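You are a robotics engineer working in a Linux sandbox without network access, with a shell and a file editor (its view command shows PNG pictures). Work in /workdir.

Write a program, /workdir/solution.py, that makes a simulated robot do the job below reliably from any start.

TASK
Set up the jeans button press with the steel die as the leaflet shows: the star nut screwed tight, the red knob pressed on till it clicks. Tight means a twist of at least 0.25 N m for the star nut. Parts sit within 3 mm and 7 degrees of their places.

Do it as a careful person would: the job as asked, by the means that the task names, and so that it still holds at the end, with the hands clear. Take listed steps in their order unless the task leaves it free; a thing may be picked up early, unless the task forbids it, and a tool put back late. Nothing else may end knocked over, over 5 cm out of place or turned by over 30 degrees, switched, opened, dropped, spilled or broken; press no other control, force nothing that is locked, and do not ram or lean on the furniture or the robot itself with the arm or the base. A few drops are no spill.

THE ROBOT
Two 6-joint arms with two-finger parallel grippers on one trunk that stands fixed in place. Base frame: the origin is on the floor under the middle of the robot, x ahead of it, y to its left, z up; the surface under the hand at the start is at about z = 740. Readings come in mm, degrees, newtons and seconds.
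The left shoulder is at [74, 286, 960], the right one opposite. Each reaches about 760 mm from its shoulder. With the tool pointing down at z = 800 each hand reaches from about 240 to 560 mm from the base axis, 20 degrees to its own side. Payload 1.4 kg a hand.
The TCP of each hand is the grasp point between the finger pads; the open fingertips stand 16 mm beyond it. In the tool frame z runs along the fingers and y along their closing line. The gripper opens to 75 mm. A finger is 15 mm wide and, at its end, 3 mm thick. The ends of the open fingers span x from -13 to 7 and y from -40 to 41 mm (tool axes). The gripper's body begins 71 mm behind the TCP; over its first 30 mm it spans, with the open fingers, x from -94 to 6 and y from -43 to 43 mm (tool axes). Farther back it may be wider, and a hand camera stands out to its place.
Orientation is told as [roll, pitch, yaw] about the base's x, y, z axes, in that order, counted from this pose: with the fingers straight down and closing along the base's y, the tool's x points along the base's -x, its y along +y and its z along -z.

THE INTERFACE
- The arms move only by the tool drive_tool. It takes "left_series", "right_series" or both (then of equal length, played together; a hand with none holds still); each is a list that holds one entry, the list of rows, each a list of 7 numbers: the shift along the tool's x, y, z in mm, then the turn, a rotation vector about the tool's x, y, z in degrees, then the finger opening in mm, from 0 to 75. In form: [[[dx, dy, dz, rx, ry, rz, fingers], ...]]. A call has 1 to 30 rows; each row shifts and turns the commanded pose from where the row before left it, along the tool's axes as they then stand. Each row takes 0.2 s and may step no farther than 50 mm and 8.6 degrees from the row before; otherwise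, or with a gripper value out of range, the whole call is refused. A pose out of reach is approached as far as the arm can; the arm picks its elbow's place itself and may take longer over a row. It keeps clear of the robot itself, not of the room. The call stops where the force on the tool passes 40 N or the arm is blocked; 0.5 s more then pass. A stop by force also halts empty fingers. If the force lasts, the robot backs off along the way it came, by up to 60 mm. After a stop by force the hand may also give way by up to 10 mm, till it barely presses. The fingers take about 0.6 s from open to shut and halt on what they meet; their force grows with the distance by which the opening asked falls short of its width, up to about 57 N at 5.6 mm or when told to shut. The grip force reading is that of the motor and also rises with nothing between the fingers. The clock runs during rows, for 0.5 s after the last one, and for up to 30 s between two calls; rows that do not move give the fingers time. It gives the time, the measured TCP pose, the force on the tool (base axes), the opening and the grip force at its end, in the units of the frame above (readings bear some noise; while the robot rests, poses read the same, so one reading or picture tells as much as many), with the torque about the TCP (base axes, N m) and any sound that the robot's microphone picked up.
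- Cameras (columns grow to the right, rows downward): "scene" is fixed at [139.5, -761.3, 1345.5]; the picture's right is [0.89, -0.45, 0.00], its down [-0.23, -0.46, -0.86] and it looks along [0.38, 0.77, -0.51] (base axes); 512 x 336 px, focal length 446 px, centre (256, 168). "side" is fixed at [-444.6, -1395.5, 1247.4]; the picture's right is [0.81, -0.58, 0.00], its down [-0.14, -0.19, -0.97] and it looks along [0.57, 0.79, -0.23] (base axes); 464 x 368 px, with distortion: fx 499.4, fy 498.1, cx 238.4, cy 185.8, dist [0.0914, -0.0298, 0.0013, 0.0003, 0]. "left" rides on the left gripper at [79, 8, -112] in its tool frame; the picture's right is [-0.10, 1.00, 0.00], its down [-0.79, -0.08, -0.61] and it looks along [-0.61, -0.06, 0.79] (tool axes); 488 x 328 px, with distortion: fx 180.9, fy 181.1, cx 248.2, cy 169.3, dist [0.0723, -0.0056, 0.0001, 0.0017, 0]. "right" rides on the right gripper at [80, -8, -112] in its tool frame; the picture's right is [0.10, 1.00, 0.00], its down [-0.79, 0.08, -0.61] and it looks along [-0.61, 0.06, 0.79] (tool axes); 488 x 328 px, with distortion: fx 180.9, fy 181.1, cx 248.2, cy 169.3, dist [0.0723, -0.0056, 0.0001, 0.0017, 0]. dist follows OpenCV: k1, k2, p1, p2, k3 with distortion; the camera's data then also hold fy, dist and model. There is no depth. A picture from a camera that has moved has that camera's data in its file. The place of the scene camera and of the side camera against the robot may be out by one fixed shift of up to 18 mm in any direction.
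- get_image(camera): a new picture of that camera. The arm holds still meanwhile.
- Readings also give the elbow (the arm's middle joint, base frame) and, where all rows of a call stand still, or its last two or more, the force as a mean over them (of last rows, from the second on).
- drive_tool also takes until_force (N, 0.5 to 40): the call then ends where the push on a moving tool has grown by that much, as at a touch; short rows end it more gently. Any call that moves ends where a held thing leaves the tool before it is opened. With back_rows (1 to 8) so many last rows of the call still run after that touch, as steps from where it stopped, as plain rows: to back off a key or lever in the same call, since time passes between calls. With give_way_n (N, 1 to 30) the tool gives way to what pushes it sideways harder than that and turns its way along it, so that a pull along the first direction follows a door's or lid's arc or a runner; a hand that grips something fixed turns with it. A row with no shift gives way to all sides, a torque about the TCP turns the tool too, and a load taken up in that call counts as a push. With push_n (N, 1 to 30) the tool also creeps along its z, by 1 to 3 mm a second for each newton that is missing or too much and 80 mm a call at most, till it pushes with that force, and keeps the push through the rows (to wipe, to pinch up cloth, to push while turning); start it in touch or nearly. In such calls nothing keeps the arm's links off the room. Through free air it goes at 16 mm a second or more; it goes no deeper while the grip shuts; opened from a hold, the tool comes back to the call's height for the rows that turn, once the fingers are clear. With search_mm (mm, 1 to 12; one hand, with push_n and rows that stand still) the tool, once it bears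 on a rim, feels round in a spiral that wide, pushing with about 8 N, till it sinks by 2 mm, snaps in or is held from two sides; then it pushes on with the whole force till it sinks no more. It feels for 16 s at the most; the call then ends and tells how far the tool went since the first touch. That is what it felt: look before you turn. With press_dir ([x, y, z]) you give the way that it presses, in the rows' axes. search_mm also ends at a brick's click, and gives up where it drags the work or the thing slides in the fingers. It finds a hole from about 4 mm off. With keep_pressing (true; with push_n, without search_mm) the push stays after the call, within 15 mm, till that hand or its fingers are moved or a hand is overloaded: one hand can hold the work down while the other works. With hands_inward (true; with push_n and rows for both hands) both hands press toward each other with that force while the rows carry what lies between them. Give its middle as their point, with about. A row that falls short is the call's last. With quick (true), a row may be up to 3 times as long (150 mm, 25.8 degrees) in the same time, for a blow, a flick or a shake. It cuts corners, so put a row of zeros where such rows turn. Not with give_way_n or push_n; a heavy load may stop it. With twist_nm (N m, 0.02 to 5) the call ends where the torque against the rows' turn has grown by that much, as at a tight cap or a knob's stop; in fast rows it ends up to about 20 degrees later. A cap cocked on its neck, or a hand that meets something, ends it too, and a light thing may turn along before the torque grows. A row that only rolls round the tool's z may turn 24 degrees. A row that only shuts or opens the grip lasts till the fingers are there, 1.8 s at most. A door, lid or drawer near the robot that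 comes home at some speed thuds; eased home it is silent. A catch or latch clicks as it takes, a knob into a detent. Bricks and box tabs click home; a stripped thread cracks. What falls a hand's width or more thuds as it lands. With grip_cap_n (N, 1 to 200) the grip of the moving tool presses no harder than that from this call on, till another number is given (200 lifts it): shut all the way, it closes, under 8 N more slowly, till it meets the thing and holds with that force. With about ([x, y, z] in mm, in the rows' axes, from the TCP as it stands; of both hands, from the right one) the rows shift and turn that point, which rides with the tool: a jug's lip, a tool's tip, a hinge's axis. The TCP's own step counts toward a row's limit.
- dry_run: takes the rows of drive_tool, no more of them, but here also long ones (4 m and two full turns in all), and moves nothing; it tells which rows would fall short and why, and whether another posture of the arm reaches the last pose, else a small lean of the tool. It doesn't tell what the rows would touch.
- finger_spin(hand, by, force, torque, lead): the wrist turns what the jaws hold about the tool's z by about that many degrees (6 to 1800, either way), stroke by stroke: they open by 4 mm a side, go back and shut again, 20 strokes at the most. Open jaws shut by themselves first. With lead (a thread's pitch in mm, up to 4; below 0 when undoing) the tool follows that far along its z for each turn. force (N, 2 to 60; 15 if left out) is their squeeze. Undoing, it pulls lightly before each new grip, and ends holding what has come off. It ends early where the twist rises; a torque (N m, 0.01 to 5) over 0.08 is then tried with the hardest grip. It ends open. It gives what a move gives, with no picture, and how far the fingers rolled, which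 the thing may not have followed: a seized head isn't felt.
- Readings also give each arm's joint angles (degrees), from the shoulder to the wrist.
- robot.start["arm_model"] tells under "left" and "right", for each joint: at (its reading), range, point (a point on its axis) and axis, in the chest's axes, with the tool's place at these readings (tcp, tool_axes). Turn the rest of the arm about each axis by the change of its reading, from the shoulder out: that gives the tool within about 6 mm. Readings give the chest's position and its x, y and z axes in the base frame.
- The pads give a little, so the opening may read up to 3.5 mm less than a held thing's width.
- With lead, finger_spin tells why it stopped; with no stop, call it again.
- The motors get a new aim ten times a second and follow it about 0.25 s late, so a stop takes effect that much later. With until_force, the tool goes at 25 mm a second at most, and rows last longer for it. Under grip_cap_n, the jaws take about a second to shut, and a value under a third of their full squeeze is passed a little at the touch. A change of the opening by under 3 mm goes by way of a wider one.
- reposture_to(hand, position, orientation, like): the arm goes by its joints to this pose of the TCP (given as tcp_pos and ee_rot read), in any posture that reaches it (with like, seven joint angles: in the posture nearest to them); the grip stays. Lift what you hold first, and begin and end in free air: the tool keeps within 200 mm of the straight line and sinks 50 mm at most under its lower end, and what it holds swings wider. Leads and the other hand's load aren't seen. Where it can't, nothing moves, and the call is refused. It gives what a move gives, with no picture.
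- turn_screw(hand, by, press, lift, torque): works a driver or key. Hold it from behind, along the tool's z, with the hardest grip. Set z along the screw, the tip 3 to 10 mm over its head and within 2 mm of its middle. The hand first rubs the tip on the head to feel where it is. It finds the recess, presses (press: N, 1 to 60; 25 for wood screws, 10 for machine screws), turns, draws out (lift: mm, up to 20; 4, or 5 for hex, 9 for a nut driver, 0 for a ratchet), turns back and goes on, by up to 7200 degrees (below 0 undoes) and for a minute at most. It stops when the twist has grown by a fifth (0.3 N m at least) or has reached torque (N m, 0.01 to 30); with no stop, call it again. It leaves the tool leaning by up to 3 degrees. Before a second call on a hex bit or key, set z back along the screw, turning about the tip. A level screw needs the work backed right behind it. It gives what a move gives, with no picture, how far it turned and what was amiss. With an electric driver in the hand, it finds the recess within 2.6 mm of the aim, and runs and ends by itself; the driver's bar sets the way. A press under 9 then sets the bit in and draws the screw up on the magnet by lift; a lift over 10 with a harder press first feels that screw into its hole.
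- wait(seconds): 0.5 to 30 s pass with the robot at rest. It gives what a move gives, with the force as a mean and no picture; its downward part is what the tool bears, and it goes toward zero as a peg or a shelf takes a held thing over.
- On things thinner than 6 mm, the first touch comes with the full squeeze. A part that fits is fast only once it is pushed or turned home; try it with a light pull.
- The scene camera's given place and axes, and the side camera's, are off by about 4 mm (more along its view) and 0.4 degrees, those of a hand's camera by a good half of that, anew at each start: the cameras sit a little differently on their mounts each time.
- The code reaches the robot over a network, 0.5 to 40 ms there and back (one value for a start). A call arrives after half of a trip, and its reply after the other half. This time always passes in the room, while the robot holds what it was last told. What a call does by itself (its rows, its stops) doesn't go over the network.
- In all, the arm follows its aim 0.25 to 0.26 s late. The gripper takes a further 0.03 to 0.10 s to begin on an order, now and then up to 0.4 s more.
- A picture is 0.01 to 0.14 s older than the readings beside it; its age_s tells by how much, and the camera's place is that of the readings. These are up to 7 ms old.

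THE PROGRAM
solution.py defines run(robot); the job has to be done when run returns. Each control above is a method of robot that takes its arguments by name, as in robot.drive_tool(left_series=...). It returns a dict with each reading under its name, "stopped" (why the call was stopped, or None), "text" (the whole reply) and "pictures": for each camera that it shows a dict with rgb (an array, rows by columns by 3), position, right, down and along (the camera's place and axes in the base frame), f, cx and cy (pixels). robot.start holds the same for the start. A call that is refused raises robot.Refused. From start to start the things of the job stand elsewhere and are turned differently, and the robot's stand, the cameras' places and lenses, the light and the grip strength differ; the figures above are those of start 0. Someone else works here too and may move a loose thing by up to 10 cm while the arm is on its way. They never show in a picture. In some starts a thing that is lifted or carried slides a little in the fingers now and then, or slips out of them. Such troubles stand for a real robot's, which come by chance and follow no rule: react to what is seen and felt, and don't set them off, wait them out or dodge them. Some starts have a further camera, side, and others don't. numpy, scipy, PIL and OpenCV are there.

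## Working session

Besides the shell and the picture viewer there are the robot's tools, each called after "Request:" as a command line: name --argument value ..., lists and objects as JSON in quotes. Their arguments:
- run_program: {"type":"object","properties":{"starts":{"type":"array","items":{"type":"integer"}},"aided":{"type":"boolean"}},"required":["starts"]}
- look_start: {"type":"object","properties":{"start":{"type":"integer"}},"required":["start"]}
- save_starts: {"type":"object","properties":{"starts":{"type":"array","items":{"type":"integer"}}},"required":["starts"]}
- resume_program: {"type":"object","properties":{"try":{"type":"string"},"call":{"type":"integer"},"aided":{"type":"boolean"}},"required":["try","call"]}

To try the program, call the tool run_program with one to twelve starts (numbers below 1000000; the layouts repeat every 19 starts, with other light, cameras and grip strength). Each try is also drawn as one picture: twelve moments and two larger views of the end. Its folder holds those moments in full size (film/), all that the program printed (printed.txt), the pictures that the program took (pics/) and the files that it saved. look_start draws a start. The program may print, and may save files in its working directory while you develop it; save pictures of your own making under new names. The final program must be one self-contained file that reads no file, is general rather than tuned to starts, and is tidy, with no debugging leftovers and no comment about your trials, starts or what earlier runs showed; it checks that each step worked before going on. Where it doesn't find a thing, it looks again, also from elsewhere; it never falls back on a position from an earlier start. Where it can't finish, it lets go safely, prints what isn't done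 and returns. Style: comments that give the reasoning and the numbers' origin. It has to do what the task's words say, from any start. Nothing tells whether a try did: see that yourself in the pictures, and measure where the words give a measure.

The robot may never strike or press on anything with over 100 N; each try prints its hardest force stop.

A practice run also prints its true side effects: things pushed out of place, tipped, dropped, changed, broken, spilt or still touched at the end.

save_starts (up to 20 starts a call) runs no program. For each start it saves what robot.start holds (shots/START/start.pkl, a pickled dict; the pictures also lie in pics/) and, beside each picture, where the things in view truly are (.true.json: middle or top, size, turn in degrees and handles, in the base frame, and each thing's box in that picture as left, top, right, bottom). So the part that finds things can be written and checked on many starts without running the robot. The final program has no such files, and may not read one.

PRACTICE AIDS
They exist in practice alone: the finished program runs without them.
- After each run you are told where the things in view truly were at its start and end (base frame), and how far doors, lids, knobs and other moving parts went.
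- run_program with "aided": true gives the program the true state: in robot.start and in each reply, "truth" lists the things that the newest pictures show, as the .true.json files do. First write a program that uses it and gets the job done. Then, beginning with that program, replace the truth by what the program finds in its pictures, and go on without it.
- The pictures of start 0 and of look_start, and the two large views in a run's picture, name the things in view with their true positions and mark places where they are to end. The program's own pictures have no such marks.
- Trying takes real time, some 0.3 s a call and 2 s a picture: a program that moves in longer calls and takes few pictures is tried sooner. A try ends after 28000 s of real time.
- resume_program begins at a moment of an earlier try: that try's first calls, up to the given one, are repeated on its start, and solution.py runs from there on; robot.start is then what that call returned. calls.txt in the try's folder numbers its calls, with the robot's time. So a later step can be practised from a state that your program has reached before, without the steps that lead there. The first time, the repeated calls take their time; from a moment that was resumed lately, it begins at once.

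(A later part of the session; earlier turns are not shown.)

```bash
cd /workdir; cat src/50_world.py src/55_find.py
```

```text
# ----------------------------------------------------------------------------------------------
# Following the things from picture to picture.
# ----------------------------------------------------------------------------------------------
# The order in which things are fitted: the surest first, as each narrows the search for the next.
FIT_ORDER = ["base", "head", "block", "riser", "knob", "nut", "ring", "spring", "ram", "die"]
ALBUM_SIZE = 20


def fit_outline(picture, start, prior, points, normals, paints):
    """Move an outline (own axes) from the pose `start` (camera axes), known up to the twist
    covariance `prior`, onto the picture's edges. Gives the pose, the information matrix and
    gradient that the edges hold about it, and the share of the outline that lies on edges."""
    def traced(twist):
        T = twisted(start, twist)
        P, N = apply(T, points), normals @ T[:3, :3].T
        pixels, outward, scale = picture.trace(P, N)
        pixels = pixels.clip(0, picture.size - 1)
        return T, pixels, outward, np.c_[N, cross(P - T[:3, 3], N)] * scale[:, None]

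    def likeliest(H, g):
        return prior @ np.linalg.solve(np.eye(6) + H @ prior, g)

    twist = np.zeros(6)
    _, _, outward, J = traced(twist)
    doubt = math.sqrt(2 * dots(J @ prior, J).mean())
    if doubt > 1.0:
        # Too unsure to take the nearest edge: try whole shifts first, and with them several
        # amounts of the one other motion that bends the outline most.
        shift = np.linalg.lstsq(outward, J, rcond=None)[0]
        rest = J - outward @ shift
        root = np.linalg.cholesky(prior + 1e-12 * np.eye(6))
        _, sizes, ways = np.linalg.svd(rest @ root, full_matrices=False)
        steps = min(4, int(1.5 * sizes[0] / math.sqrt(len(J))))
        span, thin, trials = int(min(3.5 * doubt + 1, FRAME - 1)), max(1, len(J) // 70), []
        for amount in np.linspace(-2.7, 2.7, 2 * steps + 1) if steps else [0.0]:
            bent = root @ ways[0] * amount
            bent[:3] -= np.linalg.lstsq(shift[:, :3], shift @ bent, rcond=None)[0]
            _, pixels, normal, _ = traced(bent)
            offsets = np.arange(-span, span + 1) / doubt
            scores = (picture.shift_scores(pixels[::thin], normal[::thin], paints[::thin], span)
                      * np.exp(-0.02 * (offsets ** 2 + offsets[:, None] ** 2 + amount ** 2)))
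            row, column = np.unravel_index(scores.argmax(), scores.shape)
            trials.append((scores.max(), J @ bent + outward @ [column - span, row - span]))
        twist = likeliest(J.T @ J / 4, J.T @ max(trials, key=lambda trial: trial[0])[1] / 4)
    rounds = [(5, 2.0)] * 2 * (doubt > 5) + [(3, 1.2), (3, 0.8), (2, 0.5), (2, 0.5)]
    for span, width in rounds:
        T, pixels, outward, J = traced(twist)
        offsets, strengths = picture.edges(pixels, outward, paints, span)
        best = (strengths * np.exp(-offsets ** 2 / (8 * width ** 2))).argmax(1)[:, None]
        offset, strength = (np.take_along_axis(a, best, 1)[:, 0] for a in (offsets, strengths))
        support = strength ** 2 / (strength ** 2 + np.where(paints == STEEL, 0.025, 0.04) ** 2)
        support /= 1 + (offset / width) ** 4
        # An edge is good to 0.6 px (steel: 1 px), and points under 2 px apart tell nothing new.
        crowd = np.exp(-dots(pixels - pixels[:, None], pixels - pixels[:, None]) / 2).sum(1)
        weight = support / crowd / np.where(paints == STEEL, 1.0, 0.6) ** 2
        # Blur, shade and the lens shift or swell a whole outline by about 0.15 px; no number of
        # points makes up for that.
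        full = np.c_[J, outward, np.ones(len(J))]
        H, g = full.T @ (full * weight[:, None]), full.T @ (weight * offset)
        shared = np.linalg.solve(H[6:, 6:] + np.eye(3) / 0.15 ** 2, H[6:, :6]).T
        H, g = H[:6, :6] - shared @ H[6:, :6], g[:6] - shared @ g[6:]
        twist = likeliest(H, g + H @ twist)
    return T, H, g, float(support.mean())


class World:
    def __init__(self, start):
        self.belief = Belief()
        self.arms = {name: Arm(self.belief, name, start) for name in ("left", "right")}
        self.cameras = {name: arm.camera for name, arm in self.arms.items()}
        # The scene camera's place is told within a fixed 18 mm, another 4 mm and 0.4 degrees.
        self.cameras["scene"] = Frame(self.belief, Picture("scene", start["pictures"]["scene"]).told, spread(11, 0.45))
        self.things = {}
        self.album = []                     # the newest pictures, to search for things in
        self.spare_frames = [Frame(self.belief, np.eye(4), 0.0) for _ in range(ALBUM_SIZE)]
        self.clutter = np.zeros((0, 3))     # points on whatever else lies on the table

    def other(self, arm):
        return self.arms["right" if arm.name == "left" else "left"]

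    def place(self, name, T, covariance, parent=None):
        if name not in self.things:
            self.things[name] = Thing(self.belief, name, T, covariance)
        self.things[name].put(T, covariance, parent)
        return self.things[name]

    def release(self, arm):
        """The held part stays behind where it is now."""
        thing, arm.held = arm.held, None
        thing.put(thing.pose, spread(1.5, 2))
        return thing

    def stamp(self, picture):
        """Note on a new picture where its camera and the arms are."""
        picture.frame = self.cameras[picture.camera]
        picture.pose = picture.first_pose = picture.frame.pose
        picture.screens = [Screen(arm, name == picture.camera) for name, arm in self.arms.items()]
        return picture

    def restamp(self, picture):
        """Bring a picture's pose up to date with what has been learnt."""
        if picture.frame is self.cameras[picture.camera]:
            self.stamp(picture)
        picture.pose = picture.frame.pose

    def keep(self, picture):
        """Put a new picture into the album, where it can still be learnt from after the arms have moved."""
        if len(self.album) == ALBUM_SIZE:
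            self.album.pop(0)
        frame = next(frame for frame in self.spare_frames if all(frame is not old.frame for old in self.album))
        frame.copy(picture.frame)
        picture.frame = frame
        self.album.append(picture)

    def covered(self, points, eye, but=()):
        """Which points (in the room) do the known things hide from an eye?"""
        covered, sight = np.zeros(len(points), bool), unit(points - eye)
        for name, thing in self.things.items():
            T = thing.pose
            off = apply(T, thing.shape.middle) - eye
            near = off @ off - (sight @ off) ** 2 < thing.shape.reach ** 2
            if name not in but and near.any():
                covered[near] |= thing.shape.hides(apply(inverse(T), points[near]), apply(inverse(T), eye), 0.3)
        return covered

    def hidden(self, picture, points, but=()):
        """Which points (in the room) do the arms or the known things hide in the picture?"""
        return picture.screened(points) | self.covered(points, picture.pose[:3, 3], but)

    def outline(self, picture, name, T):
        """The visible outline (own axes) of a thing at the pose T."""
        eye = picture.pose[:3, 3]
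        points, normals, paints = SHAPES[name].outline(apply(inverse(T), eye))
        keep = picture.inside(picture.project(apply(inverse(picture.pose) @ T, points)))
        points, normals, paints = points[keep], normals[keep], paints[keep]
        placed, outward = apply(T, points), normals @ T[:3, :3].T
        sight = unit(placed - eye)
        keep = ~self.hidden(picture, placed - 2.5 * sight, but=[name])
        # In front of the black robot a black part shows no edge.
        if SHAPES[name].paint == DARK and len(points):
            keep &= ~(picture.screened(placed + outward + 300 * sight) & (paints == DARK))
        if name == "head" and "base" in self.things and len(points):       # blue on blue differs only in shade
            into = inverse(self.things["base"].pose)
            backed = SHAPES["base"].hides(apply(into, placed + outward + 300 * sight), apply(into, eye))
            paints = np.where(backed & (paints == BLUE), STEEL, paints)
        return points[keep], normals[keep], paints[keep]

    def relative(self, camera, frame):
        """A frame's pose in a camera's axes, and its twist there for each unknown."""
        (C, JC), (T, JT) = camera.locate(), frame.locate()
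        return inverse(C) @ T, both(C[:3, :3].T) @ (JT - carried(T[:3, 3] - C[:3, 3]) @ JC)

    def measure(self, picture, frame, outline, least):
        """Fit an outline and, if at least the share `least` of it is found, learn from it."""
        belief, camera = self.belief, picture.frame
        start, A = self.relative(camera, frame)
        prior = A @ belief.P @ A.T
        found, H, g, share = fit_outline(picture, start, prior, *outline)
        surprise = twist_between(start, found)
        if surprise @ np.linalg.solve(prior + spread(0.15, 0.05), surprise) > 40:
            return 0.0
        if share >= least:
            before = belief.x.copy()
            for _ in range(3 if norm(surprise[:3]) > 3 else 1):
                now, A = self.relative(camera, frame)
                gain = belief.P @ A.T @ np.linalg.inv(np.eye(6) + H @ A @ belief.P @ A.T)
                belief.x = before + gain @ (g + H @ (twist_between(now, found) + A @ (belief.x - before)))
            P = belief.P - gain @ H @ A @ belief.P
            belief.P = (P + P.T) / 2
            self.restamp(picture)
        return share

    def measure_mount(self, picture):
        """Find how a hand's camera sits on its mount from the outline of the open fingers."""
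        arm = self.arms[picture.camera]
        points, tangents = [], []
        for side in (1, -1):
            for a, b, count in FINGER_EDGES:
                a, b = ((np.array(p) + EY * arm.opening / 2) * [1, side, 1] for p in (a, b))
                points += list(a + (b - a) * np.linspace(0.1, 0.9, count)[:, None])
                tangents += [(b - a) * side] * count
        points = np.array(points)
        normals = unit(cross(np.array(tangents), points - arm.mount[:3, 3]))
        return self.measure(picture, arm, (points, normals, np.full(len(points), DARK)), 0.5)

    def digest(self, picture, names=FIT_ORDER, learn=True):
        """Learn from every known thing in view. Gives, for each that should show, the share of
        its outline that was found."""
        self.restamp(picture)
        shares = {}
        for name in sorted((n for n in names if n in self.things), key=lambda n: self.things[n].parent is not None):
            thing = self.things[name]
            outline = self.outline(picture, name, thing.pose)
            size = thing.shape.reach * picture.focal[0] / norm(thing.middle - picture.pose[:3, 3])
            if len(outline[0]) >= 15 and size > 6:
                shares[name] = self.measure(picture, thing, outline, least_share(name) if learn else math.inf)
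                if learn and thing.parent is None and name != "base":
                    # A loose thing creeps a little, and a poor fit may mean that its place is wrong.
                    doubt = 0.1 if shares[name] >= least_share(name) else 0.8
                    thing.loosen(spread([doubt, doubt, 0], [0, 0, doubt]))
        return shares

    def clearance(self, centres, radii, but=()):
        """Distance from spheres (..., n, 3) to the table, the things and the clutter, up to 40 mm."""
        flat, radii = centres.reshape(-1, 3), np.broadcast_to(radii, centres.shape[:-1]).ravel()
        room = np.minimum(flat[:, 2] - TABLE_Z - radii, 40.0)
        for name, thing in self.things.items():
            if name not in but:
                near = np.linalg.norm(flat - thing.middle, axis=1) < thing.shape.reach + radii + 40
                if near.any():
                    gap = thing.shape.distance(apply(inverse(thing.pose), flat[near])) - radii[near]
                    room[near] = np.minimum(room[near], gap)
        if len(self.clutter):
            room = np.minimum(room, cKDTree(self.clutter).query(flat, distance_upper_bound=100)[0] - radii)
        return room.reshape(centres.shape[:-1])

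    def arm_clearance(self, arm, centres, radii, other_q=None):
        """Least distance from one arm's spheres (..., n, 3) to the other arm."""
        other = self.other(arm)
        theirs, their_radii = other.spheres(other.q if other_q is None else other_q)
        theirs = theirs.reshape(-1, 3)
        their_radii = np.resize(their_radii, len(theirs))
        flat = centres.reshape(-1, *centres.shape[-2:])
        gaps = [(cdist(c, theirs) - their_radii - radii[:, None]).min() for c in flat]
        return np.reshape(gaps, centres.shape[:-2])


def least_share(name):
    """How much of an outline must be found for a thing to count as seen. The sides of polished
    steel mirror the table and often do not show at all."""
    return 0.3 if SHAPES[name].paint == STEEL else 0.4


# ----------------------------------------------------------------------------------------------
# Finding things: their paint tells where to try, their outlines tell what is there and how it lies.
# ----------------------------------------------------------------------------------------------
CELL = 5.0      # of the grids that are laid over the table
PROBES = np.r_[np.eye(3), -np.eye(3)] * 10     # round a point, to try how much of it shows
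Match = namedtuple("Match", "score name pose")


def table_grid(centre, radius, cell=CELL):
    steps = np.arange(-radius, radius + 1, cell)
    x, y = np.meshgrid(centre[0] + steps, centre[1] + steps, indexing="ij")
    return np.stack([x, y, np.full(x.shape, TABLE_Z)], -1)


def on_ground(world, points):
    """Points on the table, raised onto the base plate or the block where these lie under them."""
    points = points.copy()
    for name in {"base", "block"} & set(world.things):
        own = apply(inverse(world.things[name].pose), points)[..., :2]
        for low, high in SHAPES[name].boxes:
            over = ((own > low[:2]) & (own < high[:2])).all(-1) & (low[2] == 0)
            points[over, 2] = np.maximum(points[over, 2], TABLE_Z + high[2])
    return points


def painted(world, pictures, paint, points):
    """Summed over the pictures that show each point (..., 3): how much it looks like a paint, and
    how many these pictures are."""
    flat = points.reshape(-1, 3)
    total, count = np.zeros((2, len(flat)))
    for picture in pictures:
        pixels = picture.pixels(flat)
        shown = picture.inside(pixels)
        shown[shown] = ~world.hidden(picture, flat[shown])
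        columns, rows = np.rint(pixels[shown]).astype(int).T
        total[shown] += picture.patches(paint)[rows, columns]
        count += shown
    return total.reshape(points.shape[:-1]), count.reshape(points.shape[:-1])


def likely_spots(world, pictures, name, centre, radius, most):
    """Places on the ground above which most pictures show a patch of a thing's paint and size, the
    likeliest first."""
    shape, grid = SHAPES[name], on_ground(world, table_grid(centre, radius))
    likeness = 0.0
    for height in [14.0] + [72.0] * (name == "ram"):        # of a standing ram, the collar shows best
        total, count = painted(world, pictures, shape.paint, grid + EZ * height)
        size = 6.0 if shape.paint == STEEL else shape.reach / 2.5
        patch, surround = (cv2.GaussianBlur(total / (count + 1.5), (0, 0), width / CELL) for width in (size, 3 * size))
        free = world.clearance(grid + EZ * height, 0.0) > 8
        if "leaflet" in world.things:       # its print is mottled too
            free &= apply(inverse(world.things["leaflet"].pose), grid + EZ * height)[..., 2] > 20
        likeness = np.maximum(likeness, (patch - surround) * free)
    spots, enough = [], max(0.02, 0.25 * likeness.max())
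    while len(spots) < most and likeness.max() > enough:
        spots.append(grid[np.unravel_index(likeness.argmax(), likeness.shape)])
        likeness[np.linalg.norm((grid - spots[-1])[..., :2], axis=2) < 3 * size] = 0
    return spots


def ways_to_lie(name):
    """Poses of a thing at rest over the origin, in steps that move its ends by about 5 mm."""
    shape, how = SHAPES[name], HANDLING.get(name)
    ways = []
    for rest in how.rests if how else [pose(-shape.middle * [1, 1, 0])]:
        period = 360 / how.turns if how and abs(rest[2, 2]) > 0.99 else 360
        if name == "nut" and period < 360:      # round to the fingers, but its six lobes show
            period = 60
        count = 1 if period == 360 / ROUND else math.ceil(period * DEG * shape.reach / 6)
        ways += [upright((0, 0, 0), period * k / count) @ rest for k in range(count)]
    return ways


def slide_to_fit(world, pictures, name, T, radius):
    """Slides a thing over the table, up to `radius` from the pose T, to where most of its outline
    lies on edges in the pictures. The score is that share."""
    shifts = table_grid((0, 0), radius, 1.0) * [1, 1, 0]
    total, weights = np.zeros(shifts.shape[:2]), 1.0
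    for picture in pictures:
        points, normals, paints = world.outline(picture, name, T)
        if len(points) >= 15:
            into, thin = inverse(picture.pose) @ T, len(points) // 90 + 1
            pixels, outward, scale = picture.trace(apply(into, points[::thin]), normals[::thin] @ into[:3, :3].T)
            middle = apply(T, points.mean(0))
            moves = picture.pixels(middle + shifts) - picture.pixels(middle)
            span = int(min(np.abs(moves).max() + 2, FRAME - 1))
            # A picture's pose may be a pixel out, so each may take the best of its neighbouring shifts.
            scores = picture.shift_scores(pixels, outward, paints[::thin], span)
            scores = 0.6 * scores + 0.4 * cv2.dilate(scores, np.ones((3, 3)))
            weight = math.sqrt(len(points)) * min(scale.mean(), 1.2)
            total += weight * sample(scores, moves + span, cv2.BORDER_CONSTANT)
            weights += weight
    best = np.unravel_index(total.argmax(), total.shape)
    return Match(total[best] / weights, name, shifted(T, shifts[best]))


def clearest(world, pictures, point, count):
    """The pictures that show the surroundings of a point largest."""
    probes = point + PROBES

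    def size(picture):
        shown = picture.inside(picture.pixels(probes)) & ~world.hidden(picture, probes)
        return shown.mean() * picture.focal[0] / norm(point - picture.pose[:3, 3])

    return [picture for picture in sorted(pictures, key=size, reverse=True)[:count] if size(picture) > 0]


def match_at(world, pictures, name, spot):
    """The best fit of a thing that rests near a spot: a few pictures sift the ways in which it
    can lie, and more of them decide between the best."""
    shape = SHAPES[name]
    pictures, radius = clearest(world, pictures, spot + EZ * 14, 8), round(8 + 0.7 * min(shape.reach, 60))
    around = on_ground(world, table_grid(spot, 2 * CELL))
    tries = [shifted(way, [*spot[:2], z]) for way in ways_to_lie(name) for z in np.unique(around[..., 2])]
    rough = sorted((slide_to_fit(world, pictures[:3], name, T, radius) for T in tries), key=lambda match: -match.score)
    step = 2 / shape.reach / DEG
    fine = [slide_to_fit(world, pictures, name, turned_on_table(match.pose, shape, turn), 6)
            for match in rough[:5] for turn in (-step, 0, step)]
    return max(fine, key=lambda match: match.score)


def turned_on_table(T, shape, degrees):
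    middle = apply(T, shape.middle)
    return upright(middle, degrees) @ shifted(T, -middle)


def search(world, pictures, name, centre, radius):
    """Fits of a thing within `radius` of a centre, the best first. None lies within another thing."""
    most = 14 if SHAPES[name].paint == STEEL else 3
    matches = [match_at(world, pictures, name, spot) for spot in likely_spots(world, pictures, name, centre, radius, most)]
    matches = [match for match in matches if world.clearance(apply(match.pose, SHAPES[name].points), 0.0).min() > -4]
    return sorted(matches, key=lambda match: -match.score)


def find_leaflet(world):
    """The leaflet stands behind the press and faces it. Only on its true plane do all pictures show
    print at the same points; that gives a first pose, which its outline then improves."""
    base, cell, lean = world.things["base"].middle, 12.0, pose(R=rot(-EY * LEAFLET_SLOPE * DEG))
    sheet = apply(lean, [[x, y, 0] for x in np.linspace(25, 265, 9) for y in np.linspace(-195, 195, 20)])
    heights, layer = np.unique(sheet[:, 2].round(), return_inverse=True)
    grid = table_grid(base, 55 * cell, cell)
    total, count = painted(world, world.album, STEEL, grid[:, :, None] + np.outer(heights, EZ))
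    agreed = (total / (count + 2)) ** 2
    feet, best = table_grid(base, 33 * cell, cell).reshape(-1, 3), Match(0.0, "leaflet", None)
    for yaw in range(-100, 101, 4):
        ahead = feet[(feet - base) @ towards(yaw) > np.maximum(60, np.abs((feet - base) @ towards(yaw + 90)))]
        cells = np.rint((ahead[:, None] + apply(upright(-grid[0, 0], yaw), sheet)) / cell).astype(int).clip(0, len(grid) - 1)
        scores = agreed[cells[..., 0], cells[..., 1], layer].mean(1)
        if scores.max() > best.score:
            best = Match(scores.max(), "leaflet", upright(ahead[scores.argmax()], yaw) @ lean)
    # Its foot and top tell its turn and distance; then its sides tell its place along the foot.
    for radius, turns, sides in ((25, np.arange(-10, 10.1, 2), [0]), (8, np.arange(-2, 2.1, 0.8), [0]),
                                 (5, [0], range(-72, 73, 8)), (5, (-1, -0.5, 0, 0.5, 1), [0])):
        tries = [turned_on_table(best.pose @ pose(EY * side), SHAPES["leaflet"], turn) for turn in turns for side in sides]
        best = max((slide_to_fit(world, world.album, "leaflet", T, radius) for T in tries), key=lambda match: match.score)
    return best


def find_cloth(world):
    """Points on and in the T-shirt: where nearly all pictures show its yellow, in one large heap."""
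    grid = table_grid(world.things["base"].middle, 600, 10.0)[:, :, None] + np.outer(np.arange(4, 70, 10), EZ)
    total, count = painted(world, world.album, CLOTH, grid)
    inside = np.cumprod((count >= 2) & (total > 0.6 * count), axis=2).astype(np.uint8)
    heap = cv2.morphologyEx(inside[..., 0], cv2.MORPH_OPEN, np.ones((5, 5)))
    return grid[inside * cv2.dilate(heap, np.ones((5, 5)))[..., None] > 0]
```

```bash
cd /workdir; cat src/60_plan.py src/70_motion.py src/75_scout.py
```

```text
# ----------------------------------------------------------------------------------------------
# Planning: grips, viewpoints and ways through the air. Costs are squared shortfalls from a
# comfortable margin, scaled so that 1 is a mild drawback.
# ----------------------------------------------------------------------------------------------
GAP = 16.0          # how much wider than a part the fingers open for it
LIFT = 45.0         # how far a part is raised straight up before it travels
HOVER = 24.0        # how far above the first touch a part arrives: the stud, a slide and some sag
CRUISE = TABLE_Z + 125      # the TCP travels above the tallest loose part, wherever that has been put
PARKED = np.array([-5.0, -5.0, 100.0, 70.0, 90.0, 0.0])     # drawn in before its own shoulder


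def shortfall(value, comfortable, scale):
    return (np.maximum(comfortable - value, 0) / scale) ** 2


def grip_costs(world, arm, name, T, others):
    """The cost of each (symmetry, grip) on a part at the pose T. The arm must also reach with the
    part at the poses `others`."""
    how = HANDLING[name]
    holds = how.symmetries[:, None] @ how.tools
    tools = T @ holds
    costs = np.full(tools.shape[:2], np.inf)
    usable = (np.abs(tools[..., 2, 1]) < 0.11) & (tools[..., 2, 2] < 0.1)
    slack = np.min([arm.linkage.slack(arm.joints_for(P @ holds[usable])) for P in [T, *others]], 0)
    costs[usable] = np.where(slack > 3, shortfall(slack, 25, 10), np.inf)
    for width in np.unique(how.widths):
        which = np.isfinite(costs) & (how.widths == width)
        if not which.any():
            continue
        q = arm.joints_for(tools[which])
        centres, radii = arm.spheres(q, width + GAP)
        room = world.clearance(centres, radii, but=[name])
        own = SHAPES[name].distance(apply(inverse(T), centres.reshape(-1, 3))).reshape(room.shape) - radii
        tips, body = room[:, :TIP_SPHERES].min(1), room[:, TIP_SPHERES:].min(1)
        lean = np.arccos(-tools[which][:, 2, 2].clip(-1, 1)) / DEG
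        cost = (shortfall(tips, 6, 3) + shortfall(body, 18, 6) + (lean / 40) ** 2
                + ((q[:, 4] - 90) / 50) ** 2 + (q[:, 5] / 100) ** 2)
        costs[which] += np.where((tips > -0.5) & (body > 4) & (own.min(1) > 2), cost, np.inf)
    return costs


def resting_costs(world, arm, name, T):
    return grip_costs(world, arm, name, T, [shifted(T, EZ * LIFT)])


def mouth_of(name):
    """The middle of a part's hole or shank, on its underside, in its own axes."""
    return EX * POST_X / 2 * (name == "head")


def seat_of(world, name):
    base = world.things["base"].pose
    seat = upright(apply(base, SEATS[name].place), yaw_of(base))
    if name == "knob":      # the ram leans a little on its spring, so aim at its pin
        seat[:2, 3] = apply(world.things["ram"].pose, EZ * SHAPES["ram"].height)[:2]
    return seat


def seating_costs(world, arm, name):
    seat = seat_of(world, name)
    others = [shifted(seat, EZ * (SEATS[name].stroke + HOVER))]
    if name == "nut":       # it must be turned well into its thread before it can be let go
        others += [seat @ upright((0, 0, 0), turn) for turn in (-45, -90)]
    return grip_costs(world, arm, name, seat, others)


def free_spots(world, name, count=8):
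    """Spread-out places on the table with room for a part. They lie among the things that stood
    on the table at the start, so the table is there."""
    x, y = np.meshgrid(np.arange(290, 561, 15.0), np.arange(-300, 501, 15.0))
    spots = np.c_[x.ravel(), y.ravel(), np.full(x.size, TABLE_Z)]
    spots = spots[(spots[:, :2] @ world.floor[:, :2].T + world.floor[:, 2]).max(1) < 15]
    room = np.min([thing.shape.distance(apply(inverse(thing.pose), spots + EZ * 10))
                   for other, thing in world.things.items() if other != name], 0)
    if len(world.clutter):
        room = np.minimum(room, cKDTree(world.clutter).query(spots)[0])
    room -= SHAPES[name].reach
    chosen = []
    for i in np.argsort(-room):
        if room[i] > 20 and len(chosen) < count and all(norm(spots[i] - spot) > 70 for spot in chosen):
            chosen.append(spots[i])
    return chosen


class Transfer:
    """One hand takes a part with one grip to its seat or, to grip it anew, to a `stop`."""

    def __init__(self, name, arm, grip, stop):
        self.name, self.arm, self.grip, self.stop = name, arm, grip, stop
        self.width = HANDLING[name].widths[grip]


def plan_transfer(world, name):
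    """The first leg of the cheapest way to bring a part to its seat, with up to four stops on
    the table to turn it over or change hands."""
    arms, how = list(world.arms.values()), HANDLING[name]

    def best(costs_for):
        return np.concatenate([costs_for(arm).min(0) + how.reluctance / 2 for arm in arms])

    def transfer(choice, stop=None):
        return Transfer(name, arms[choice // len(how.tools)], choice % len(how.tools), stop)

    here = best(lambda arm: resting_costs(world, arm, name, world.things[name].pose))
    onward = best(lambda arm: seating_costs(world, arm, name))
    direct = here + onward
    note("plan", name, direct.min())  #dev
    if direct.min() < 14:
        return transfer(direct.argmin())
    stops = [upright(spot, yaw) @ rest for spot in free_spots(world, name) for rest in how.rests
             for yaw in ([0] if how.round and abs(rest[2, 2]) > 0.99 else range(0, 360, 30))]
    costs = np.array([best(lambda arm: resting_costs(world, arm, name, T)) for T in stops])
    if stops:
        for _ in range(4):
            left = (costs + onward).min(1) + 8      # what remains from each stop, and its own risk
            onward = np.minimum(onward, (costs + left[:, None]).min(0))
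        total = here + costs + left[:, None]
        note("plan with stops", total.min())  #dev
        if total.min() < direct.min():
            stop, choice = np.unravel_index(total.argmin(), total.shape)
            return transfer(choice, stops[stop])
    if np.isfinite(direct.min()):
        return transfer(direct.argmin())
    raise Stuck(f"no hand can bring the {name} to its place")


def plan_strokes(world, arm):
    """The yaw at which a stroke on the nut begins, the hand's lean and the stroke's angle. The stud
    is out of reach for an upright hand, so the leaning hand swings round it."""
    seat = seat_of(world, "nut")
    costs = grip_costs(world, arm, "nut", seat, [shifted(seat, EZ * SEATS["nut"].stroke)])[:, :len(LEANS)]
    # The worst posture along each stroke, and a cost for the many new grips that short strokes need.
    totals = np.array([np.max([np.roll(costs, k, 0) for k in range(steps + 1)], 0) + 60 / steps
                       for steps in range(1, 11)])
    steps, start, lean = np.unravel_index(totals.argmin(), totals.shape)
    return yaw_of(seat) + start * 360 / ROUND, LEANS[lean], (steps + 1) * 360 / ROUND


def viewpoints(world, arm, target, distances, slopes, other_q=None):
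    """Joint readings from which an arm's camera sees a point past its own fingers, well clear of
    everything; with the camera's places and the postures' costs."""
    axes, sights = [], []
    for bearing in range(0, 360, 15):
        for slope in slopes:
            # The clear part of the picture lies 0 to 25 degrees in front of the tool's z.
            for aside, ahead in ((0, 12), (0, 24), (-35, 20), (35, 20)):
                axes.append(tool_axes(bearing + aside, 90 - slope - ahead))
                sights.append(towards(bearing) * math.cos(slope * DEG) - EZ * math.sin(slope * DEG))
    eyes = (target - np.multiply.outer(distances, sights)).reshape(-1, 3)
    axes = np.tile(axes, (len(distances), 1, 1))
    q = arm.joints_for(poses(eyes - axes @ arm.mount[:3, 3], axes))
    slack = arm.linkage.slack(q)
    keep = (slack > 5) & (q[:, 0] > -25) & (q[:, 0] < 65)       # off the room's walls and the trunk
    q, eyes, slack = q[keep], eyes[keep], slack[keep]
    centres, radii = arm.spheres(q)
    keep = world.clearance(centres, radii).min(1) > 25
    keep &= (centres[..., 2] - radii).min(1) > TABLE_Z + 100     # above any part that has been moved
    keep &= (centres[:, :-5, 0] - radii[:-5]).min(1) > 110       # the hand stays in front of the trunk
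    keep[keep] = world.arm_clearance(arm, centres[keep], radii, other_q) > 40
    cost = shortfall(slack, 15, 15) + ((q[:, 4] - 90) / 120) ** 2 + np.abs(q - arm.q).max(1) / 400
    return q[keep], eyes[keep], cost[keep]


def densified(path, step):
    """A joint path with points no more than `step` degrees apart."""
    legs = [np.linspace(a, b, int(np.abs(b - a).max() / step) + 2)[1:] for a, b in zip(path, path[1:])]
    return np.concatenate([path[:1], *legs])


def raised(arm, T, height, drawn=0.0):
    """Joint readings above the tool pose T, drawn toward the shoulder so as to stay in reach."""
    out = (T[:3, 3] - arm.linkage.foot) * [1, 1, 0]
    rise = max(height - T[2, 3], 0)
    q = arm.joints_for(shifted(T, EZ * rise - unit(out) * min(0.5 * rise + drawn, max(norm(out) - 260, 0))))
    q[2] = max(q[2], arm.linkage.straight / DEG + 15)
    return q.clip(arm.linkage.limits[:, 0] + 3, arm.linkage.limits[:, 1] - 3)


def route(world, arm, goal):
    """A joint path to `goal` that keeps the arm and its load off everything, or None."""
    held = arm.held
    load = apply(held.local, held.shape.points[::len(held.shape.points) // 50]) if held else np.zeros((0, 3))
    ends = [arm.pose_at(q) for q in (arm.q, goal)]

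    def is_clear(path):
        q = densified(path, 2.0)
        T = arm.pose_at(q)
        centres, radii = arm.spheres(q)
        centres = np.concatenate([centres, load @ np.swapaxes(T[:, :3, :3], 1, 2) + T[:, None, :3, 3]], 1)
        radii = np.r_[radii, np.ones(len(load))]
        gone = np.r_[0, np.linalg.norm(np.diff(T[:, :3, 3], axis=0), axis=1).cumsum()]
        for room, wanted in ((world.clearance(centres, radii, [held.name] if held else []).min(1), 20),
                             (world.arm_clearance(arm, centres, radii), 30)):
            # Near its ends the path can be no clearer than the ends themselves.
            if (room + 2 < np.minimum(wanted, np.minimum(room[0] + gone / 8, room[-1] + (gone[-1] - gone) / 8))).any():
                return False
        return True

    near = norm((ends[0] - ends[1])[:2, 3]) < 60
    if near and is_clear([arm.q, goal]):
        return [goal]
    cruise = CRUISE + (held.shape.height if held else 0)
    for extra, drawn in ((0, 0), (40, 0), (80, 0), (130, 0), (80, 80), (190, 0), (130, 160), (240, 160)):
        path = [arm.q, *(raised(arm, T, cruise + extra, drawn) for T in ends), goal]
        if is_clear(path):
            return path[1:]
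    return None


# ----------------------------------------------------------------------------------------------
# Moving and looking
# ----------------------------------------------------------------------------------------------
class Driver:
    def __init__(self, robot, world):
        self.robot, self.world = robot, world
        self.sounds = ""

    def call(self, arm, rows, **options):
        """Runs rows, and tells whether they ran to their end."""
        reply = self.robot.drive_tool(**{arm.name + "_series": [np.round(rows, 4).tolist()]}, **options)
        width = arm.opening
        for each in self.world.arms.values():
            each.read(reply)
        self.sounds += "".join(line for line in reply["text"].splitlines() if line.startswith("heard"))
        whole = not reply["stopped"] and "out of reach" not in reply["text"]
        if not whole or "push_n" in options:        # the robot then goes on from the measured pose
            arm.aim = arm.told = arm.q
        if arm.held and (arm.opening < min(width - 4, 9) or "left the" in (reply["stopped"] or "")):
            thing = self.world.release(arm)
            raise Lost(f"the {thing.name} slipped out of the fingers")
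        return whole

    def follow(self, arm, path, pace=35.0, turn=7.5, still=0, press=0.0, **options):
        """Leads the aim through joint readings, at up to `pace` mm and `turn` degrees a row. The
        soft joints are told to go as much farther as they will give under the held part's weight
        and under a push of `press` newtons straight down its hole."""
        q = densified([arm.aim, *path], 0.5)
        T = arm.linkage.forward(q)[0]
        steps = np.linalg.norm(np.diff(T[:, :3, 3], axis=0), axis=1) / pace
        turns = np.linalg.norm(np.diff(T[:, :3, :3], axis=0), axis=(1, 2)) / math.sqrt(2) / (turn * DEG)
        gone = np.r_[0, (np.maximum(steps, turns) + 1e-9).cumsum()]
        count = math.ceil(gone[-1])
        # The first and last rows of a long move are half as long, to start and stop softly.
        marks = np.linspace(0.5, gone[-1] - 0.5, count) if count > 2 else np.linspace(0, gone[-1], count + 1)[1:-1]
        aims = np.array([np.interp(np.r_[marks, [gone[-1]] * (1 + still)], gone, joint) for joint in q.T]).T
        lifts = []
        if arm.held:
            lifts = [(apply(arm.held.local, arm.held.shape.middle), SEATS[arm.held.name].weight),
                     (apply(arm.held.local, mouth_of(arm.held.name)), -press)]
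        told = aims + arm.give(aims, lifts)
        if np.abs(told[0] - aims[0] - arm.told + arm.aim).max() > 0.5:      # a change of load comes first
            ramp = densified([arm.told, arm.aim + told[0] - aims[0]], 1.5)[1:]
            aims, told = np.r_[[arm.aim] * len(ramp), aims], np.r_[ramp, told]
        T = arm.linkage.forward(np.r_[[arm.told], told])[0]
        rows = [[*move[:3, 3], *rotvec(move[:3, :3]) / DEG, arm.jaws] for move in np.linalg.inv(T[:-1]) @ T[1:]]
        for first in range(0, len(rows), 30):
            last = min(first + 30, len(rows)) - 1
            arm.aim, arm.told = aims[last], told[last]
            if not self.call(arm, rows[first:last + 1], **options):
                return False
        return True

    def trace(self, arm, tools, **options):
        """Moves the aim as the tool would move from the first of these poses through the others."""
        q = arm.joints_for(np.array(tools))
        q = q[1:] - q[0] + arm.aim
        if arm.linkage.slack(q).min() < min(arm.linkage.slack(arm.aim) - 0.5, -4):
            raise Stuck(f"the {arm.name} arm is at the end of its reach")
        return self.follow(arm, list(q), **options)

    def nudge(self, arm, twist, **options):
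        """Moves the aim along a straight line by a twist (or a plain shift) in the room's axes."""
        twist, T = np.pad(np.asarray(twist, float), (0, 6 - len(twist))), arm.pose_at(arm.aim)
        count = int(max(norm(twist[:3]) / 8, norm(twist[3:]) / (3 * DEG))) + 1
        return self.trace(arm, [twisted(T, twist * k / count) for k in range(count + 1)], **options)

    def relax(self, arm, press=0.0):
        """Takes all strain out of the arm where it stands, but for a straight push."""
        arm.aim = arm.q
        self.follow(arm, [arm.q], press=press)

    def settle(self, arm, T, within, weights=(1, 1, 1), tries=6):
        """The joints stick, so the aim is moved by what is missing until the tool is at T."""
        for _ in range(tries):
            miss = twist_between(arm.pose, T)
            if norm(miss[:3] * weights) < within and norm(miss[3:]) < within * DEG:
                break
            if np.abs(arm.aim - arm.q).max() > 4:       # friction accounts for about 1 degree
                self.relax(arm)
                raise Stuck(f"something holds the {arm.name} hand back")
            self.nudge(arm, miss * (1.0 if norm(miss[:3]) > 5 else 0.9), pace=15)

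    def set_jaws(self, arm, opening):
        arm.jaws = opening
        self.call(arm, [[0, 0, 0, 0, 0, 0, opening]])

    def travel(self, arm, goal):
        """Through free air to the joint readings `goal`; the other arm makes way if it must."""
        if np.abs(goal - arm.q).max() < 1.5:
            return
        path, other = route(self.world, arm, goal), self.world.other(arm)
        if path is None and other.held is None and goal is not PARKED:
            self.travel(other, PARKED)
            path = route(self.world, arm, goal)
        if path is None:
            raise Stuck(f"the {arm.name} arm has no free way")
        if not self.follow(arm, path, pace=28.0 if arm.held else 40.0):
            raise Stuck(f"the {arm.name} arm was stopped on its way")

    def shoot(self, camera):
        picture = Picture(camera, self.robot.get_image(camera=camera)["pictures"][camera])
        if camera in self.world.arms:
            self.world.arms[camera].read_picture(picture)
        return self.world.stamp(picture)

    def look(self, camera, names=FIT_ORDER):
        """Takes a picture and learns from it. Gives the share of each outline that was found."""
        picture = self.shoot(camera)
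        shares = self.world.digest(picture, names)
        looked(self.world, picture, shares)  #dev
        return shares


# ----------------------------------------------------------------------------------------------
# Looking round
# ----------------------------------------------------------------------------------------------
OVERVIEW = (260, 300, 340), (40, 55, 70)        # distances (mm) and slopes (degrees) of the sight line
CLOSE_UP = (190, 215, 240, 270, 310, 360), (30, 42, 55, 68)


class Scout:
    def __init__(self, driver):
        self.driver, self.world = driver, driver.world

    def snap(self, camera):
        picture = self.driver.shoot(camera)
        shares = self.world.digest(picture)
        looked(self.world, picture, shares)  #dev
        self.world.keep(picture)
        return picture

    def visit(self, target, view, arms=None):
        """Takes a picture of a point, from near and from a side that the album does not have yet."""
        world, options = self.world, []
        arms = arms or list(world.arms.values())
        for arm in arms:
            q, eyes, cost = viewpoints(world, arm, target, *view, other_q=PARKED)
            distance = np.linalg.norm(eyes - target, axis=1)
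            cost += (distance / view[0][0]) ** 2
            for picture in world.album:
                cost += 2 * np.exp(-(np.linalg.norm(eyes - picture.pose[:3, 3], axis=1) / (0.6 * distance)) ** 2)
            for i in np.argsort(cost)[:30]:
                options.append((cost[i] + 3 * world.covered(target + PROBES, eyes[i]).mean(), arm, q[i]))
        for _, arm, q in sorted(options, key=lambda option: option[0])[:10]:
            self.driver.travel(world.other(arm), PARKED)
            if route(world, arm, q):
                self.driver.travel(arm, q)
                return self.snap(arm.name)
        return None

    def find_base(self, first):
        """The base is large and of one colour, so a single picture is enough to go by."""
        def pictures():
            yield self.snap("scene")
            yield from first
            for y in (0, 250, -250):
                yield self.visit(np.array([420.0, y, TABLE_Z]), OVERVIEW)

        for picture in filter(None, pictures()):
            matches = search(self.world, [picture], "base", (450, 0), 600)
            if matches and matches[0].score > 0.48:
                self.world.place("base", matches[0].pose, spread([30, 30, 0.05], [0.02, 0.02, 5]))
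                self.world.digest(picture)
                return
        raise Stuck("the press is not to be seen")
```

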